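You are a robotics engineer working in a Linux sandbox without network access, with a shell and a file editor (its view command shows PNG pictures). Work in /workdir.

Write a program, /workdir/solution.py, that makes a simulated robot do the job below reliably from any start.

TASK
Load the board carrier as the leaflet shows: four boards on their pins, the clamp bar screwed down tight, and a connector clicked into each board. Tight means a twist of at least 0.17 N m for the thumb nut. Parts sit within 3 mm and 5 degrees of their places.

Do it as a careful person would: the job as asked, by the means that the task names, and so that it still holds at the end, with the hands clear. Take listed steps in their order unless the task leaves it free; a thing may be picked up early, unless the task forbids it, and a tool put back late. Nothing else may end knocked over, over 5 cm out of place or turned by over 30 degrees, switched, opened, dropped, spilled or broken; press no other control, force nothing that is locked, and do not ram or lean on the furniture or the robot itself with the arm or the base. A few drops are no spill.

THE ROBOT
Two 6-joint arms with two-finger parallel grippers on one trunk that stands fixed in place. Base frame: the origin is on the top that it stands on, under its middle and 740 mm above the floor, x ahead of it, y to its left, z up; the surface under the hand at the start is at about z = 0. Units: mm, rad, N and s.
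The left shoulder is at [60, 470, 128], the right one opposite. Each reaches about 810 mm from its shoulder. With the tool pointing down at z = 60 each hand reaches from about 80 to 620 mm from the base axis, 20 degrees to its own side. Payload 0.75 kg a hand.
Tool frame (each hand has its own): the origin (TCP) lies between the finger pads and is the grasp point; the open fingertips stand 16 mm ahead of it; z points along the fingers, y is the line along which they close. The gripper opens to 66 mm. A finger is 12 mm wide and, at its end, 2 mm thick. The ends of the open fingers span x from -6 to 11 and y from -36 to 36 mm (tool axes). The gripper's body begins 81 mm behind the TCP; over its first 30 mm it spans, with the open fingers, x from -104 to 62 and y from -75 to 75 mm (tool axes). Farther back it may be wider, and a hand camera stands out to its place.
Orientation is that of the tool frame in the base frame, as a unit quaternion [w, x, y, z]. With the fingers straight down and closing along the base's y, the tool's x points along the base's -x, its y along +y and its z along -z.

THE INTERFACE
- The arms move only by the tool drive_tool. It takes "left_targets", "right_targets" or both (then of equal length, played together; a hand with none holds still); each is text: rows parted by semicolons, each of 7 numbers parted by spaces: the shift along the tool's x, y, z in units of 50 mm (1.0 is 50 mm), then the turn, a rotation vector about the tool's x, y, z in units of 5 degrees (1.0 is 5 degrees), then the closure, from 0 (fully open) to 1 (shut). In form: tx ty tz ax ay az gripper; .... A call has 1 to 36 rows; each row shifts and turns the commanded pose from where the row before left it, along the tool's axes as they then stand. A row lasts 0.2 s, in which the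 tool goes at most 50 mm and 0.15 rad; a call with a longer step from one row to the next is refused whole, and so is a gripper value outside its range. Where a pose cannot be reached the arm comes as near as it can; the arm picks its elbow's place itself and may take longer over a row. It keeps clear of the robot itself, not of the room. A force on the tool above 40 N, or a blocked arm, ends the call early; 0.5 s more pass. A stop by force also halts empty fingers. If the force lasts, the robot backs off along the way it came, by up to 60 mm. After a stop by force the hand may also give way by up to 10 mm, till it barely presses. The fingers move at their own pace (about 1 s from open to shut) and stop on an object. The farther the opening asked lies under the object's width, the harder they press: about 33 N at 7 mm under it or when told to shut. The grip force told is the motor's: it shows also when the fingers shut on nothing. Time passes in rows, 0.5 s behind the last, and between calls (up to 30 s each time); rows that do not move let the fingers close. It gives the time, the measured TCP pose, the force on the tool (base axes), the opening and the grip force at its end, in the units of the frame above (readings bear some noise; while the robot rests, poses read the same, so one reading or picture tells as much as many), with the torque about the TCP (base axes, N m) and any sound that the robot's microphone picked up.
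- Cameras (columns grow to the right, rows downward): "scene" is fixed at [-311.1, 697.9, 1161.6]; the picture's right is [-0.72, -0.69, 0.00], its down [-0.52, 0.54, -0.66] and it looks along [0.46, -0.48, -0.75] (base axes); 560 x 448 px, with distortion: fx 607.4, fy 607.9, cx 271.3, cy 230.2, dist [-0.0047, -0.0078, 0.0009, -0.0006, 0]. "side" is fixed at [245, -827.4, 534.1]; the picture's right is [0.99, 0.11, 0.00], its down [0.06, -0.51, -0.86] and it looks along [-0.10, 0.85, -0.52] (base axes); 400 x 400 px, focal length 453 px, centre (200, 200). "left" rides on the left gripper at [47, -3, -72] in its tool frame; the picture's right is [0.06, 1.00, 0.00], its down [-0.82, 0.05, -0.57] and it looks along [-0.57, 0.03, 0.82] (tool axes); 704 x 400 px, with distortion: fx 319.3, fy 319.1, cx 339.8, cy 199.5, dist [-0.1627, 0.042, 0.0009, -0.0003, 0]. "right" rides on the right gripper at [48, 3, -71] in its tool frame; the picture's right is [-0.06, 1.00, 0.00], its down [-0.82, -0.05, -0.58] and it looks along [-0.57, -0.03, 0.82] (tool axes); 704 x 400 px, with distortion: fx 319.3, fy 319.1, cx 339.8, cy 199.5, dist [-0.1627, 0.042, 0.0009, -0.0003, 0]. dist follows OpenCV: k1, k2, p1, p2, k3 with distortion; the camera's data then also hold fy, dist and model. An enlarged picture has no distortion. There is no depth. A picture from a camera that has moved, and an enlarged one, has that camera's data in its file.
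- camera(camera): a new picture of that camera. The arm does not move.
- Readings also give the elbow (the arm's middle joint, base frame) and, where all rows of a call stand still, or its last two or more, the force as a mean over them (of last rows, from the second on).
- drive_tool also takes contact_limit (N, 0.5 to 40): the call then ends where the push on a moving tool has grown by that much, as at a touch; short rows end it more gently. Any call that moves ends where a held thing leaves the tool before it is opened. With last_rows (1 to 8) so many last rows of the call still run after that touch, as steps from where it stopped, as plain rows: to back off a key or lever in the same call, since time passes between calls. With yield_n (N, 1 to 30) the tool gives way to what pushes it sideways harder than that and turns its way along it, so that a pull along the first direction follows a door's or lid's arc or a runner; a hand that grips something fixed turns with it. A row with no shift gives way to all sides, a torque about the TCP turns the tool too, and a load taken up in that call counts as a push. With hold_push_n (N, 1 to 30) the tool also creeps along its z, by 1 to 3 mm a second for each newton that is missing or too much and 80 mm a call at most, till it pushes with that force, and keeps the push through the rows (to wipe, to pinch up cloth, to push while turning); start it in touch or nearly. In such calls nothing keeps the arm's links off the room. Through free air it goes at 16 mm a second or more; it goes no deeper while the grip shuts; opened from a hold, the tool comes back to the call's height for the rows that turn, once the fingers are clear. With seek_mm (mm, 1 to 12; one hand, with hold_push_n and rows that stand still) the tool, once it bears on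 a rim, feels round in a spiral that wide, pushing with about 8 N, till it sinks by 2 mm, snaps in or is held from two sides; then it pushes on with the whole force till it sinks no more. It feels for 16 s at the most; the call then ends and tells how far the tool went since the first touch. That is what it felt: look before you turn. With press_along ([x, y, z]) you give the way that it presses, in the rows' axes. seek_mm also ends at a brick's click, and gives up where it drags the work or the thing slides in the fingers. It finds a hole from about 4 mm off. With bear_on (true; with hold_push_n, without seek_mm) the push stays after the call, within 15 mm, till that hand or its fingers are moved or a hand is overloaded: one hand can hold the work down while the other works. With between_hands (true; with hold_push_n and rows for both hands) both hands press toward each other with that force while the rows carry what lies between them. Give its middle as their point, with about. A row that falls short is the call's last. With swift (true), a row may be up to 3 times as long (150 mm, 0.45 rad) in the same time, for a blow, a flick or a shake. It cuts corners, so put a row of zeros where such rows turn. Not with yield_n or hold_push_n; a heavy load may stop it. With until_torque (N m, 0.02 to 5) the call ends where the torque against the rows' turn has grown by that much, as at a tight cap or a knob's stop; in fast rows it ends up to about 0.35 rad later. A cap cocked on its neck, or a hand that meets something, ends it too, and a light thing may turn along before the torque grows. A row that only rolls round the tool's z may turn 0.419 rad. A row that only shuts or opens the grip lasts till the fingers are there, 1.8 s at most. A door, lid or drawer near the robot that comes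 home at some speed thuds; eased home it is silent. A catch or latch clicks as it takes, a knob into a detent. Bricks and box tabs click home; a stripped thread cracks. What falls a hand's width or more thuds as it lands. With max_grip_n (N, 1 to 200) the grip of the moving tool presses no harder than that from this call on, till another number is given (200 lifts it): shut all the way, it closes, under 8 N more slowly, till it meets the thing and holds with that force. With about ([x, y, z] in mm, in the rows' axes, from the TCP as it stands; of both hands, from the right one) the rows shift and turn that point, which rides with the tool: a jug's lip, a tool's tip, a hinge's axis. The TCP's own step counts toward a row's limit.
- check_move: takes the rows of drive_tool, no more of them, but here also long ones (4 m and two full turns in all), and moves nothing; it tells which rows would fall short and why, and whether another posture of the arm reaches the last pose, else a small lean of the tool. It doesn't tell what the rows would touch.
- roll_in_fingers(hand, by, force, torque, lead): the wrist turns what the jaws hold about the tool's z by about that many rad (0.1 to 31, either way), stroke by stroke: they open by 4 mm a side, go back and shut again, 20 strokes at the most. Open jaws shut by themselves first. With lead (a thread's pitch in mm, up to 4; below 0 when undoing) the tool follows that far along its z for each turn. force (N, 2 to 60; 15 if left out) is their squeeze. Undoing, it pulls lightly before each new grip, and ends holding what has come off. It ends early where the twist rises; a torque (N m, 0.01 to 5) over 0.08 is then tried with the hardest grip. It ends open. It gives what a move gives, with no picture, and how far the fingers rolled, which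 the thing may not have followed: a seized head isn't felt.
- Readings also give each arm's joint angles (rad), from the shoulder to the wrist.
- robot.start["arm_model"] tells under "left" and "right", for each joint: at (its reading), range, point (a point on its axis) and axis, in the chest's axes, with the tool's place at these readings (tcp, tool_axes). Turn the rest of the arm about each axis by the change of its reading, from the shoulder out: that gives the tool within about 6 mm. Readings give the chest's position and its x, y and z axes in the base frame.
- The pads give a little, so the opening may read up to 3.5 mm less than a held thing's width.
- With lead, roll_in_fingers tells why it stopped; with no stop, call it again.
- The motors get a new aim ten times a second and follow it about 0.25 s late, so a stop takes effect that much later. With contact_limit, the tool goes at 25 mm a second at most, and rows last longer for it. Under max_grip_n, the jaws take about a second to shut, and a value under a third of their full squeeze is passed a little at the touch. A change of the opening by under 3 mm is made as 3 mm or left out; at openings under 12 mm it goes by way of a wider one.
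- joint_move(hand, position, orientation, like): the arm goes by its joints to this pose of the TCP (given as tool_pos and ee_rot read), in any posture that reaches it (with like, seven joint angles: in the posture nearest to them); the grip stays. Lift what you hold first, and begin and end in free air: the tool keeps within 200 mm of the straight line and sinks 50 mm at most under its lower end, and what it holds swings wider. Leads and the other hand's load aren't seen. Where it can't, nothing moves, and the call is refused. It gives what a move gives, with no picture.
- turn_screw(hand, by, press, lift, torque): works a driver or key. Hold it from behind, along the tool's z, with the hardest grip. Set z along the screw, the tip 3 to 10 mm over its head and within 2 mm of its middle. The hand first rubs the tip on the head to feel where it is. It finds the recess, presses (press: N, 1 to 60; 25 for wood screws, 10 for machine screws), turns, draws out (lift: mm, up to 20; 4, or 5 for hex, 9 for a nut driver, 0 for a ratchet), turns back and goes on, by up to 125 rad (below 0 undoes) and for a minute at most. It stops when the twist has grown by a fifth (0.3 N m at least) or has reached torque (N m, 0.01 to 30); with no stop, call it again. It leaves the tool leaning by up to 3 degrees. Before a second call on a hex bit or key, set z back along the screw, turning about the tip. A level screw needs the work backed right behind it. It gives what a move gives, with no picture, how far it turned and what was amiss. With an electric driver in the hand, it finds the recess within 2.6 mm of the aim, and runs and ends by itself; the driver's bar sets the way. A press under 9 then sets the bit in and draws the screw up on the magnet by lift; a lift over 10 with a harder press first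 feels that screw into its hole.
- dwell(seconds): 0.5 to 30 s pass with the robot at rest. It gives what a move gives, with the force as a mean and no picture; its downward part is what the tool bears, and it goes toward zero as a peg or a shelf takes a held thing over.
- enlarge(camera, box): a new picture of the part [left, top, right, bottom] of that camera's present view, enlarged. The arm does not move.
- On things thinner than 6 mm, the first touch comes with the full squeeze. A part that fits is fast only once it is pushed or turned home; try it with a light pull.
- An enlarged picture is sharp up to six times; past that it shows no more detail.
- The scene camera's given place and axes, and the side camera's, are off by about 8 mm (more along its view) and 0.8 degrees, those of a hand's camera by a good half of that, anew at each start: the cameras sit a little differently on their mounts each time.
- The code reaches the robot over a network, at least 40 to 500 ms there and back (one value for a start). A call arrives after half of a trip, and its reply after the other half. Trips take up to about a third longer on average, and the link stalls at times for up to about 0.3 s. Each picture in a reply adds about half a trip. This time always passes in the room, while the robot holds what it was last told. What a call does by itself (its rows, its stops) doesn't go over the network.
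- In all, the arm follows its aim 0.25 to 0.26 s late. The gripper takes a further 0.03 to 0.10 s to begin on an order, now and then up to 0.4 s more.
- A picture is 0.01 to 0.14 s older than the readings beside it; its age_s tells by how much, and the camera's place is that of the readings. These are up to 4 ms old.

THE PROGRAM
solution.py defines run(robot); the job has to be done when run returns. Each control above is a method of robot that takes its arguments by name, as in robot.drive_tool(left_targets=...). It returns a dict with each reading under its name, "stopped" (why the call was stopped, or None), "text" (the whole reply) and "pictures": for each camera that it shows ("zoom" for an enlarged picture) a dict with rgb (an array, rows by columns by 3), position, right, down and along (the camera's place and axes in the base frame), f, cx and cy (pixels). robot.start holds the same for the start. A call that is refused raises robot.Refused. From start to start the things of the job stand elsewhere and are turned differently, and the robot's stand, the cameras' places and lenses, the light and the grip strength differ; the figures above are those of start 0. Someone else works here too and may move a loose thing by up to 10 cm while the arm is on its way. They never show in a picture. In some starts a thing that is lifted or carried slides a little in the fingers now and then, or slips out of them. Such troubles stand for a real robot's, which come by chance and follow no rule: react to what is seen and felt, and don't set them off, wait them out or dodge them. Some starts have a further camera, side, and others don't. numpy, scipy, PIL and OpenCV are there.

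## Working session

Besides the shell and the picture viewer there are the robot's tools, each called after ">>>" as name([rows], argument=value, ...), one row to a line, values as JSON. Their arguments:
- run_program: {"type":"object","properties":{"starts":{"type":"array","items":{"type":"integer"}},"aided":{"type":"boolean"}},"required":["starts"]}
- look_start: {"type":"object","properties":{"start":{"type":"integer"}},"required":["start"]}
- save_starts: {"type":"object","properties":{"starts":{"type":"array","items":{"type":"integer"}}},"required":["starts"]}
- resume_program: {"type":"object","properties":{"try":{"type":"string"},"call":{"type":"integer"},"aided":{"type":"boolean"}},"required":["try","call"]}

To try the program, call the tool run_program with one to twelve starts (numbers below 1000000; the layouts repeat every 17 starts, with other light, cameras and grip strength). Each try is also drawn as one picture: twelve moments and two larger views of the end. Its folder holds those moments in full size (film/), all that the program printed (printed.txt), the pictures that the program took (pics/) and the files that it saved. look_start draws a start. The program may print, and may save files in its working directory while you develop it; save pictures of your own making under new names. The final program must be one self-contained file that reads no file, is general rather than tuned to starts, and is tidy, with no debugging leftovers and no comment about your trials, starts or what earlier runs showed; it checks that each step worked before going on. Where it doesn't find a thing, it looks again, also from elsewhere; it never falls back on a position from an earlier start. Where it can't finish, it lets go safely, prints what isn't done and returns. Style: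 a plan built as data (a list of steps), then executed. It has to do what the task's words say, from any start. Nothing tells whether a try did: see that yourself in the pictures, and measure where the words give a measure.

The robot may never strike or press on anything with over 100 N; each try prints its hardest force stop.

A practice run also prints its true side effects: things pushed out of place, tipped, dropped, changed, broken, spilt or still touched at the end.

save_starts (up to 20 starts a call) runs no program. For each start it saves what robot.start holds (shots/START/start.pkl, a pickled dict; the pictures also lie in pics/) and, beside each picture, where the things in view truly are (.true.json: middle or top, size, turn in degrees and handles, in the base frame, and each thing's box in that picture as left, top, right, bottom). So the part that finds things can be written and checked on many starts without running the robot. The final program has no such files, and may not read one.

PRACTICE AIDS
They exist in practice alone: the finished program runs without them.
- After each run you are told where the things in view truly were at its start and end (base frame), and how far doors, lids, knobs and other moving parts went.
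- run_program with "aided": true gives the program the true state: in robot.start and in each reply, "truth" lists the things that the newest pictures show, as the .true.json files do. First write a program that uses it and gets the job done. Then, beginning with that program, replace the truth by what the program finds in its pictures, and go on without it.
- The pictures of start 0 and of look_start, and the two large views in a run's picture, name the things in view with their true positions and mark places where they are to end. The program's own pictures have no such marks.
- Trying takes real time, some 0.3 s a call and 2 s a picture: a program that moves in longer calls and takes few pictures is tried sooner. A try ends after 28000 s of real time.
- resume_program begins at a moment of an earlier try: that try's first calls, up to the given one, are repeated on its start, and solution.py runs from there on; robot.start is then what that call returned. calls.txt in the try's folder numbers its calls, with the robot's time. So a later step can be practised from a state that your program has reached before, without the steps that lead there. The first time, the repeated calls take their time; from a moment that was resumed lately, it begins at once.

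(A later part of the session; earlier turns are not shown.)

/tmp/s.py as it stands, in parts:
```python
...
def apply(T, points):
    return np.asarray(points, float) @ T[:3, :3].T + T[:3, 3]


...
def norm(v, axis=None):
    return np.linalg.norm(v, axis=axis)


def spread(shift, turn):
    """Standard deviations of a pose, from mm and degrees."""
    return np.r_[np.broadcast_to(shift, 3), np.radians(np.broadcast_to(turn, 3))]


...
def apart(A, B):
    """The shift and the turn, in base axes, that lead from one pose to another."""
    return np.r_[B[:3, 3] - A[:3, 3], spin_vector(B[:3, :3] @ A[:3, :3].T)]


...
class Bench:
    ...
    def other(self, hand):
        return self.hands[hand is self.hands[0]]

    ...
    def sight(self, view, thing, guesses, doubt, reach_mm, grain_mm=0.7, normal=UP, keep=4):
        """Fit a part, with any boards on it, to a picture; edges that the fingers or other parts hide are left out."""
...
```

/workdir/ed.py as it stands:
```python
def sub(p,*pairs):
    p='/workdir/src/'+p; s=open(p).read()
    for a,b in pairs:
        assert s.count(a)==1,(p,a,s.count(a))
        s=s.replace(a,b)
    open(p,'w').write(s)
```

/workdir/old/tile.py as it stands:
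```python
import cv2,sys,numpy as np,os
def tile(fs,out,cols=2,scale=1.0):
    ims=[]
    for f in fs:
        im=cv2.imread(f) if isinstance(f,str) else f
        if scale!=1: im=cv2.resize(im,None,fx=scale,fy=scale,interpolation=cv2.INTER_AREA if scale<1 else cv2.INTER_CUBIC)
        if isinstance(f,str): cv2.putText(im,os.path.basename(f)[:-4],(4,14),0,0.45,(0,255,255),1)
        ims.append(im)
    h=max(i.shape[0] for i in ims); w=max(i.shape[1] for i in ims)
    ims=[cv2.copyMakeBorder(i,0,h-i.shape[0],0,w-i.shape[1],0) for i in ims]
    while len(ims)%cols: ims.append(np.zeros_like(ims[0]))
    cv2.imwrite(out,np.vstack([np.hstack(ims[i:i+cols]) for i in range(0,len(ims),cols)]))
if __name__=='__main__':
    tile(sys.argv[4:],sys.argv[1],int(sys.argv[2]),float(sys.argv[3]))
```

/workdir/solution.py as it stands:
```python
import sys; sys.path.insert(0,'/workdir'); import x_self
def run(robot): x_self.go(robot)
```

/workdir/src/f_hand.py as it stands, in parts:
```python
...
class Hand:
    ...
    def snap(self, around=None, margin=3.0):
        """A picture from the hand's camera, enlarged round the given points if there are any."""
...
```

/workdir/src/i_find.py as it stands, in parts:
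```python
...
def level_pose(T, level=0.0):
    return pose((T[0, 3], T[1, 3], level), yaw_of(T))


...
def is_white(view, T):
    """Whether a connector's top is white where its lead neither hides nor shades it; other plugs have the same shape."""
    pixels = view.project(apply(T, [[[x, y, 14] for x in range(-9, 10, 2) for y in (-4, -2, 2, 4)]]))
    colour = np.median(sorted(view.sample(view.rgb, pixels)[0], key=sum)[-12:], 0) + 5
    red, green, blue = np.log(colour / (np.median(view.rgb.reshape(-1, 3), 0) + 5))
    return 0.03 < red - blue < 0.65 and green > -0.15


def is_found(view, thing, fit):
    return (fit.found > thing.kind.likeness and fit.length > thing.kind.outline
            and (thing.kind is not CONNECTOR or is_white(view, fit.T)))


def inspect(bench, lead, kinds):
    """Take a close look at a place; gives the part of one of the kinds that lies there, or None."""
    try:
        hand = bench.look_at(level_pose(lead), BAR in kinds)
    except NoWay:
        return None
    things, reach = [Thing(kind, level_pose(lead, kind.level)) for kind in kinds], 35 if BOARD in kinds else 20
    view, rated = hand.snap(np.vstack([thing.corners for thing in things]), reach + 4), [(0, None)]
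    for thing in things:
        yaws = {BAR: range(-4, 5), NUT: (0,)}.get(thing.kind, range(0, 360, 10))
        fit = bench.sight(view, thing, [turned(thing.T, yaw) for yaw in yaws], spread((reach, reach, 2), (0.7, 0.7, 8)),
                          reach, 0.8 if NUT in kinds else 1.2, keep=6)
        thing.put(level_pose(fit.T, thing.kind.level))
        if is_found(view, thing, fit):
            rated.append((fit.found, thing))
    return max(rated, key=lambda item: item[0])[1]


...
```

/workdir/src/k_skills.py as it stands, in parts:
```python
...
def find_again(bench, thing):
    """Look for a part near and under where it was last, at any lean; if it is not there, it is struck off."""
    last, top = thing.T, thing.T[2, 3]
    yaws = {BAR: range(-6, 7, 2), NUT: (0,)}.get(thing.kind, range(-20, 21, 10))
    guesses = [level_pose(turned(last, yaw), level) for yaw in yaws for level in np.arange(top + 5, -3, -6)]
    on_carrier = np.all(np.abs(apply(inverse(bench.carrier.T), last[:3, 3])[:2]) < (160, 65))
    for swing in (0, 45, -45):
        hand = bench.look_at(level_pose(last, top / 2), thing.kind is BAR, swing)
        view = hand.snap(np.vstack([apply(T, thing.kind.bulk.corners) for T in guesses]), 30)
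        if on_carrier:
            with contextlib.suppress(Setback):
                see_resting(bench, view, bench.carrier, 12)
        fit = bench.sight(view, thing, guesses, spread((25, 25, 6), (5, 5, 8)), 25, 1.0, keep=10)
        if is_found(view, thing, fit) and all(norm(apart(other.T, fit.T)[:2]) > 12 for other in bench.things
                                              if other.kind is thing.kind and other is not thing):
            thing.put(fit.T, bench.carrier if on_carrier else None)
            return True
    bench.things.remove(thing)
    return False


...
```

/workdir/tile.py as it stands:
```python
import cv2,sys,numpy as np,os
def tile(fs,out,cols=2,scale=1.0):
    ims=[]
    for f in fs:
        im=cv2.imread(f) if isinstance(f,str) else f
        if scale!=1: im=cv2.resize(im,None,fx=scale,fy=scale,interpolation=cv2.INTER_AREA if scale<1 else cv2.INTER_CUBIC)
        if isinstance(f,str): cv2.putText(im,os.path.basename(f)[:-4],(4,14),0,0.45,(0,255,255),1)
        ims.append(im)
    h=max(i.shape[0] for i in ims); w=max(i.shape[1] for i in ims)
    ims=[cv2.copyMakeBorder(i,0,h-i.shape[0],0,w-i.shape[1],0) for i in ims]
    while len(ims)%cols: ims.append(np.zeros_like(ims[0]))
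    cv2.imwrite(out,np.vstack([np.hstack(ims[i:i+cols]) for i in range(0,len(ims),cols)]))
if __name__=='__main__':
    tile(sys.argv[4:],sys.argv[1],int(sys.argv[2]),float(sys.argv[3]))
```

View /workdir/v/a.png

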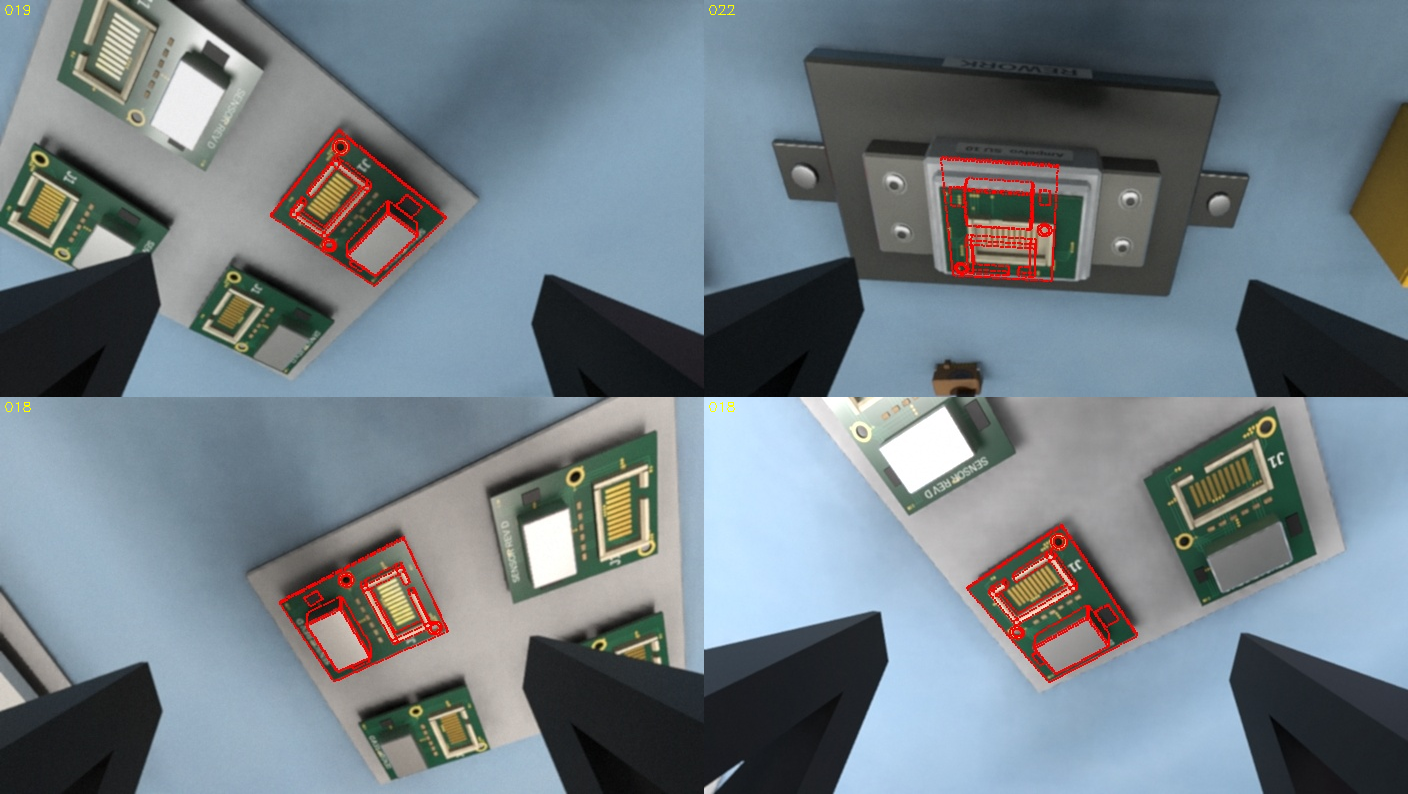

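```bash
cd /workdir && python3 - <<'E'
from ed import sub
sub('i_find.py',
('''def is_found(view, thing, fit):
    return (fit.found > thing.kind.likeness and fit.length > thing.kind.outline
            and (thing.kind is not CONNECTOR or is_white(view, fit.T)))
''','''def confirm(bench, hand, thing, fit):
    """Check a likely fit in an enlarged picture; gives the finer fit, or None if the part is not what lies there."""
    if fit.found < 0.7 * thing.kind.likeness:
        return None
    view = hand.snap(apply(fit.T, thing.kind.bulk.corners), 10)
    fit = bench.sight(view, thing, [fit.T], spread(1.5, (0.7, 0.7, 2)), 2, 0.5, keep=2)
    alike = fit.found > thing.kind.likeness and fit.length > thing.kind.outline
    return fit if alike and (thing.kind is not CONNECTOR or is_white(view, fit.T)) else None
'''),
('''        thing.put(level_pose(fit.T, thing.kind.level))
        if is_found(view, thing, fit):
''','''        fit = confirm(bench, hand, thing, fit)
        if fit:
            thing.put(level_pose(fit.T, thing.kind.level))
'''))
sub('k_skills.py',
('''        fit = bench.sight(view, thing, guesses, spread((25, 25, 6), (5, 5, 8)), 25, 1.0, keep=10)
        if is_found(view, thing, fit) and all(norm(apart(other.T, fit.T)[:2]) > 12 for other in bench.things
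                                              if other.kind is thing.kind and other is not thing):
''','''        fit = confirm(bench, hand, thing, bench.sight(view, thing, guesses, spread((25, 25, 6), (5, 5, 8)), 25, 1.0, keep=10))
        if fit and all(norm(apart(other.T, fit.T)[:2]) > 12 for other in bench.things
                       if other.kind is thing.kind and other is not thing):
'''))
E
grep -A14 "^setback" runs/035_start41/log.txt | head -24 | sed -E 's/ +/ /g' | cut -c1-200; grep -B8 "^setback" runs/035_start41/log.txt | head -9 | sed -E 's/ +/ /g' | cut -c1-200; grep -m1 TRUTH runs/035_start41/log.txt | grep -o "('thumb nut[^)]*)"
```

```text
setback at 'thumb nut 1 on its stud': the left hand was stopped: stopped in row 6 (left hand): the held thing left the tool; the commanded pose is now the measured one
 TRACE play:77 < travel:120 < lodge:205 < carry:284 < install:302 < carry_out:69
 TRUTH [('d carrier', [217.0, 47.0, 31.0], -126.0, [0.0, 63.0]), ('sor board', [271.0, 120.0, 37.0], -126.0, [32.0, 43.0]), ('sor board', [165.0, -26.0, 37.0], -126.0, [32.0, 43.0]), ('sor board', [23
104 find_agai l nut f=0.69 L=90 at [298.2 25.7 5.5] yaw -147.5 tilt 11.0 d [ -7. -20. -62.5 10.9 1.5 0.2] 0.1s
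105 find_agai l nut f=0.92 L=137 at [299.8 19.4 0.2] yaw -147.6 tilt 0.4 d [ -5.5 -26.2 -67.8 -0.1 0.4 -0.2] 0.1s
106 sight_car l carri f=0.66 L=5098 at [218. 48. 0.5] yaw -125.2 tilt 0.2 d [0.3 0.2 0.5 0.2 0.1 7.8] 0.5s
107 sight_car l carri f=0.54 L=4931 at [217.9 48.1 0.8] yaw 54.8 tilt 0.5 d [0.2 0.3 0.8 0.3 0.4 7.8] 0.6s
108 inspect r nut f=0.75 L=136 at [ 326.9 -361.8 -0.4] yaw -0.1 tilt 0.6 d [ 0.9 2.2 -0.4 -0.5 0.3 -0.1] 0.0s
109 inspect r conne f=0.16 L=309 at [ 328.5 -361.6 0.4] yaw 94.2 tilt 0.2 d [ 2.5 2.4 0.4 0.1 0.2 94.2] 0.2s
110 inspect r nut f=0.16 L=135 at [ 314.6 -210.6 -0.6] yaw 1.0 tilt 0.0 d [-1.4 -0.6 -0.6 -0. -0. 1. ] 0.0s
111 inspect r conne f=0.60 L=308 at [ 315.9 -210.4 0.4] yaw 100.2 tilt 0.3 d [ -0.1 -0.4 0.4 -0.3 -0.1 100.2] 0.3s
112 inspect l nut f=0.26 L=135 at [417.1 678.5 -0.2] yaw 45.3 tilt 0.1 d [ 8. 6.1 -0.2 -0.1 0. 0.3] 0.1s
113 inspect l conne f=0.65 L=324 at [417. 677.5 1.8] yaw -82.8 tilt 0.3 d [ 7.9 5.1 1.8 -0.1 -0.4 -127.8] 0.2s
114 inspect r nut f=0.17 L=135 at [ 370.5 -218.6 0.1] yaw 0.1 tilt 0.1 d [ 0.5 -0.6 0.1 0. 0.1 0.1] 0.1s
115 inspect r conne f=0.59 L=288 at [ 370.9 -216.7 0. ] yaw 10.0 tilt 0.6 d [ 0.9 1.3 0. -0.3 -0.5 10. ] 0.2s
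--
setback at 'connector clicked into board 1': no connector was found
 TRACE next_leg:101 < install:299 < plug_in:17 < carry_out:69
 TRUTH [('d carrier', [216.0, 49.0, 31.0], -125.0, [0.0, 63.0]), ('sor board', [268.0, 123.0, 37.0], -125.0, [32.0, 43.0]), ('sor board', [165.0, -25.0, 37.0], -125.0, [32.0, 42.0]), ('sor board', [23
237 sight_car l carri f=0.65 L=4954 at [216.1 49.4 0.6] yaw -124.4 tilt 0.5 d [-1.4 1.2 0.6 0.2 0.4 7.8] 0.5s
238 sight_car l carri f=0.54 L=4935 at [216.4 49.1 -0.2] yaw 55.6 tilt 0.2 d [-1.1 1. -0.2 -0. 0.2 7.8] 0.5s
239 inspect l nut f=0.27 L=136 at [417.3 678.4 -0.1] yaw 44.4 tilt 0.1 d [ 8.3 8.9 -0.1 -0.1 0.1 -0.6] 0.0s
240 inspect l conne f=0.65 L=325 at [417.3 677.4 2. ] yaw -82.7 tilt 0.3 d [ 8.2 7.8 2. -0.2 -0.4 -127.8] 0.2s
241 inspect r nut f=0.16 L=135 at [ 381. -104. -0.] yaw 46.0 tilt 0.1 d [ 1.6 5.6 -0. -0.1 -0. 1. ] 0.0s
 lower 2.5 t 610.2 [-0.17 0.72 1.22 0.09 -0.01 0.04] F [1.3, 1.0, 1.1] M [-0.14, 0.05, 0.01] open 21.6
 lower 2.5 t 611.4 [ 0.62 1.7 0.47 0.4 -0.15 -0.01] F [0.3, 1.5, 7.3] M [-0.21, 0.12, 0.0] open 21.6
101 see_resti r nut f=0.75 L=132 at [310.5 1.6 0.3] yaw -154.8 tilt 0.1 d [ 0.5 1.6 0.3 -0.1 0. 0.2] 0.1s
 seated t 619.2 [ 0.45 1.61 0.34 -0.07 0.05 0.17] F [0.3, 0.5, -2.4] M [0.13, -0.14, 0.04] open 39.8
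== nut left 24 0 0.0 True 331
102 see_resti l nut f=0.78 L=134 at [310.4 0.8 0.5] yaw -154.8 tilt 0.1 d [-0. -0.8 0.2 0. -0. -0. ] 0.1s
103 see_resti l nut f=0.78 L=131 at [310. 0.5 0.5] yaw -154.8 tilt 0.1 d [-0.4 -0.3 -0. 0.1 0. 0. ] 0.1s
 [348] drive_tool {} stopped=stopped in row 6 (left hand): the held thing left the tool; the commanded pose is now the measured one {'t': 657.8, 'stopped in row 6 (left hand)': 'the held thing left th
setback at 'thumb nut 1 on its stud': the left hand was stopped: stopped in row 6 (left hand): the held thing left the tool; the commanded pose is now the measured one
('thumb nut', [328.0, -362.0, 7.0], -53.0, [0.0, 14.0])
('thumb nut', [299.0, 19.0, 7.0], -98.0, [0.0, 14.0])
```

```bash
cd /workdir; wc -l src/*.py; cat build.py; cat drv_full.py; cat dev.py
```

```text
   95 src/a_base.py
  114 src/b_shape.py
  183 src/c_view.py
  151 src/d_parts.py
   55 src/e_kin.py
  218 src/f_hand.py
  166 src/g_bench.py
  131 src/h_map.py
  213 src/i_find.py
  125 src/j_plan.py
  296 src/k_skills.py
  126 src/l_nuts.py
  102 src/z_run.py
 1975 total
import glob,re,sys
text=''.join(open(f).read() for f in sorted(glob.glob('/workdir/src/*.py')))
text=''.join(l for l in text.splitlines(True) if '# DEV' not in l)
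text=re.sub(r'\n{4,}','\n\n\n',text)
open(sys.argv[1] if len(sys.argv)>1 else '/workdir/solution.py','w').write(text)
import sys; sys.path.insert(0,'/workdir'); import dev
def run(robot): dev.full(robot)
import sys,json,glob,pickle,os,time
def loadsrc(names,g):
    for n in names: exec(compile(open(n).read(),n,'exec'),g)
loadsrc(sorted(glob.glob('/workdir/src/*.py')),globals())
from tile import tile
np.set_printoptions(precision=2,suppress=True,linewidth=200)
DEG=np.array([1,1,1,57.3,57.3,57.3])
def loadpic(f):
    d=json.load(open(f[:-4]+'.json')); d['rgb']=cv2.imread(f)[:,:,::-1].copy(); return d
def draw(view,items,scale=1,gain=1.0,im=None,first=0):
    if im is None:
        im=(255*np.clip(view.rgb[:,:,::-1]/255,0,1)**(1/gain)).astype(np.uint8).copy()
        if scale!=1: im=cv2.resize(im,None,fx=scale,fy=scale,interpolation=cv2.INTER_CUBIC)
    for k,(shape,T) in enumerate(items):
        rows=view.edges(shape,T)
        if len(rows)==0: continue
        px=view.project(apply(T,rows[:,:3]))
        for p in (px+0.5)*scale-0.5:
            x,y=int(round(p[0])),int(round(p[1]))
            im[max(y,0):y+2,max(x,0):x+2]=[(0,0,255),(0,255,0),(255,0,255),(0,255,255)][(k+first)%4]
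    return im
LOG=[]
def watch(save=True,quiet=False):
    """log every sight() with an overlay"""
    old=Bench.sight
    def sight(self,view,thing,guesses,*a,**k):
        t=time.time(); fit=old(self,view,thing,guesses,*a,**k); n=len(LOG); LOG.append(n)
        who=sys._getframe(1).f_code.co_name
        if not hasattr(view,'n'): view.n=n; view.im=None; view.k=0
        if not quiet: print(f"{n:3d} {who[:9]} {view.hand.name[0]} {thing.kind.name[:5]} f={fit.found:.2f} L={fit.length:.0f} at {fit.T[:3,3].round(1)} yaw {yaw_of(fit.T):.1f} tilt {tilt_of(fit.T):.1f} d {(apart(guesses[0],fit.T)*DEG).round(1)} {time.time()-t:.1f}s")
        if save:
            os.makedirs('o',exist_ok=True)
            view.im=draw(view,[(thing.kind.shape,fit.T)],im=view.im,first=view.k); view.k+=1
            cv2.imwrite(f'o/{view.n:03d}.jpg',view.im)
            d=dict(view.__dict__,rgb=cv2.imencode('.png',view.rgb.astype(np.uint8))[1],tone=None,maps={},hand=view.hand.name,im=None,screen=view.screen.solids,fingers=None)
            pickle.dump(dict(view=d,kind=thing.kind.name,T=fit.T,found=fit.found,guesses=guesses,a=a,k=k,who=who),open(f'o/{n:03d}.pkl','wb'))
        return fit
    Bench.sight=sight
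def reload_sight(f):
    D=pickle.load(open(f,'rb')); v=View.__new__(View); v.__dict__.update(D['view'])
    v.rgb=cv2.imdecode(v.rgb,1).astype(np.float32); v.tone=cv2.GaussianBlur(np.sqrt(v.rgb+12)*16,(0,0),0.7); v.screen=Shape(v.screen,step=1000)
    D['view']=v; D['kind']={k.name:k for k in (CARRIER,BOARD,BAR,NUT,CONNECTOR)}[D['kind']]
    return D
def compare(b,robot):
    tr={}
    for t in ALLTRUTH: tr[(t['name'],tuple(np.round(t['centre'])))]=t
    for th in b.things:
        c=[t for t in tr.values() if th.kind.name in t['name'] and 'rest' not in t['name'] and 'leaflet' not in t['name'] and (th.kind is CARRIER)==('carrier' in t['name'])]
        if c:
            t=min(c,key=lambda t:norm(th.T[:2,3]-t['centre'][:2])); print('  vs truth',th.kind.name,(th.T[:2,3]-t['centre'][:2]).round(1),round(wrap(yaw_of(th.T)-t['yaw']),1))
ALLTRUTH=[]
class Spy:
    """robot wrapper: keeps truth and logs notable replies"""
    def __init__(s,robot,verbose=False):
        s.r=robot; s.start=robot.start; s.Refused=robot.Refused; s.n=0; s.verbose=verbose; s.truth=robot.start.get('truth',[]); ALLTRUTH.extend(s.truth)
    def __getattr__(s,name):
        def call(**k):
            s.n+=1
            r=getattr(s.r,name)(**k)
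            if 'truth' in r: s.truth=r['truth']; ALLTRUTH.extend(s.truth)
            opts={a:v for a,v in k.items() if 'targets' not in a and a!='press_along'}
            if r.get('stopped') or s.verbose or name in('roll_in_fingers','dwell') or (name=='drive_tool' and opts) or 'sound' in r:
                print(f'   [{s.n}] {name} {opts} stopped={r.get("stopped")}',{a:v for a,v in r.items() if a not in('text','truth','pictures','stopped') and not a.startswith(('left_','right_','chest')) and 'joints allow' not in a})
            return r
        return call

KINDS={k.name:k for k in (CARRIER,BOARD,BAR,NUT,CONNECTOR)}
class _P(pickle.Pickler):
    def persistent_id(s,o):
        if isinstance(o,Kind): return o.name
        if isinstance(o,Spy): return 'robot'
class _U(pickle.Unpickler):
    def persistent_load(s,i): return s.robot if i=='robot' else KINDS[i]
def ck(robot,tag,*state):
    """checkpoint for resume_program"""
    os.makedirs('ck',exist_ok=True); _P(open(f'ck/{robot.n}.pkl','wb')).dump(state); print('CK',robot.n,tag)
def unck(robot,run,n):
    u=_U(open(f'/workdir/runs/{run}/ck/{n}.pkl','rb')); u.robot=robot; robot.n=n; return u.load()
def tell(hand,tag,thing=None,seat=None):
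    r=hand.reply; h=hand.name
    print('     ',tag,'t',r.get('t'),(apart(seat.T,thing.T)*DEG).round(2) if thing else hand.T[:3,3],'F',r[h+'_wrist_force'],'M',r[h+'_wrist_torque'],'open',hand.opening)
def trouble(bench):
    import traceback; print('   TRACE',' < '.join(f'{f.name}:{f.lineno}' for f in traceback.extract_tb(sys.exc_info()[2])[::-1]))
    bench.robot.camera(camera='scene'); print('   TRUTH',[(t['name'][-9:],t['centre'],t['yaw'],t['foot_top_z']) for t in bench.robot.truth if 'leaflet' not in t['name']])
def full(robot):
    sys.stdout=open('log.txt','w',buffering=1); t=time.time(); watch(); run(Spy(robot)); print('WALL',time.time()-t)
def again(robot,name,n):
    sys.stdout=open('log.txt','w',buffering=1); t=time.time(); watch(); b,plan=unck(Spy(robot),name,n)
    print(carry_out(b,plan,recover)); print('WALL',time.time()-t)
def truenut(bench,nut):
    c=[t for t in bench.robot.truth if 'thumb' in t['name'] and norm(nut.T[:2,3]-t['centre'][:2])<30]
    return (c[0]['yaw'],c[0]['foot_top_z'][0]) if c else None
ERR=[]
```

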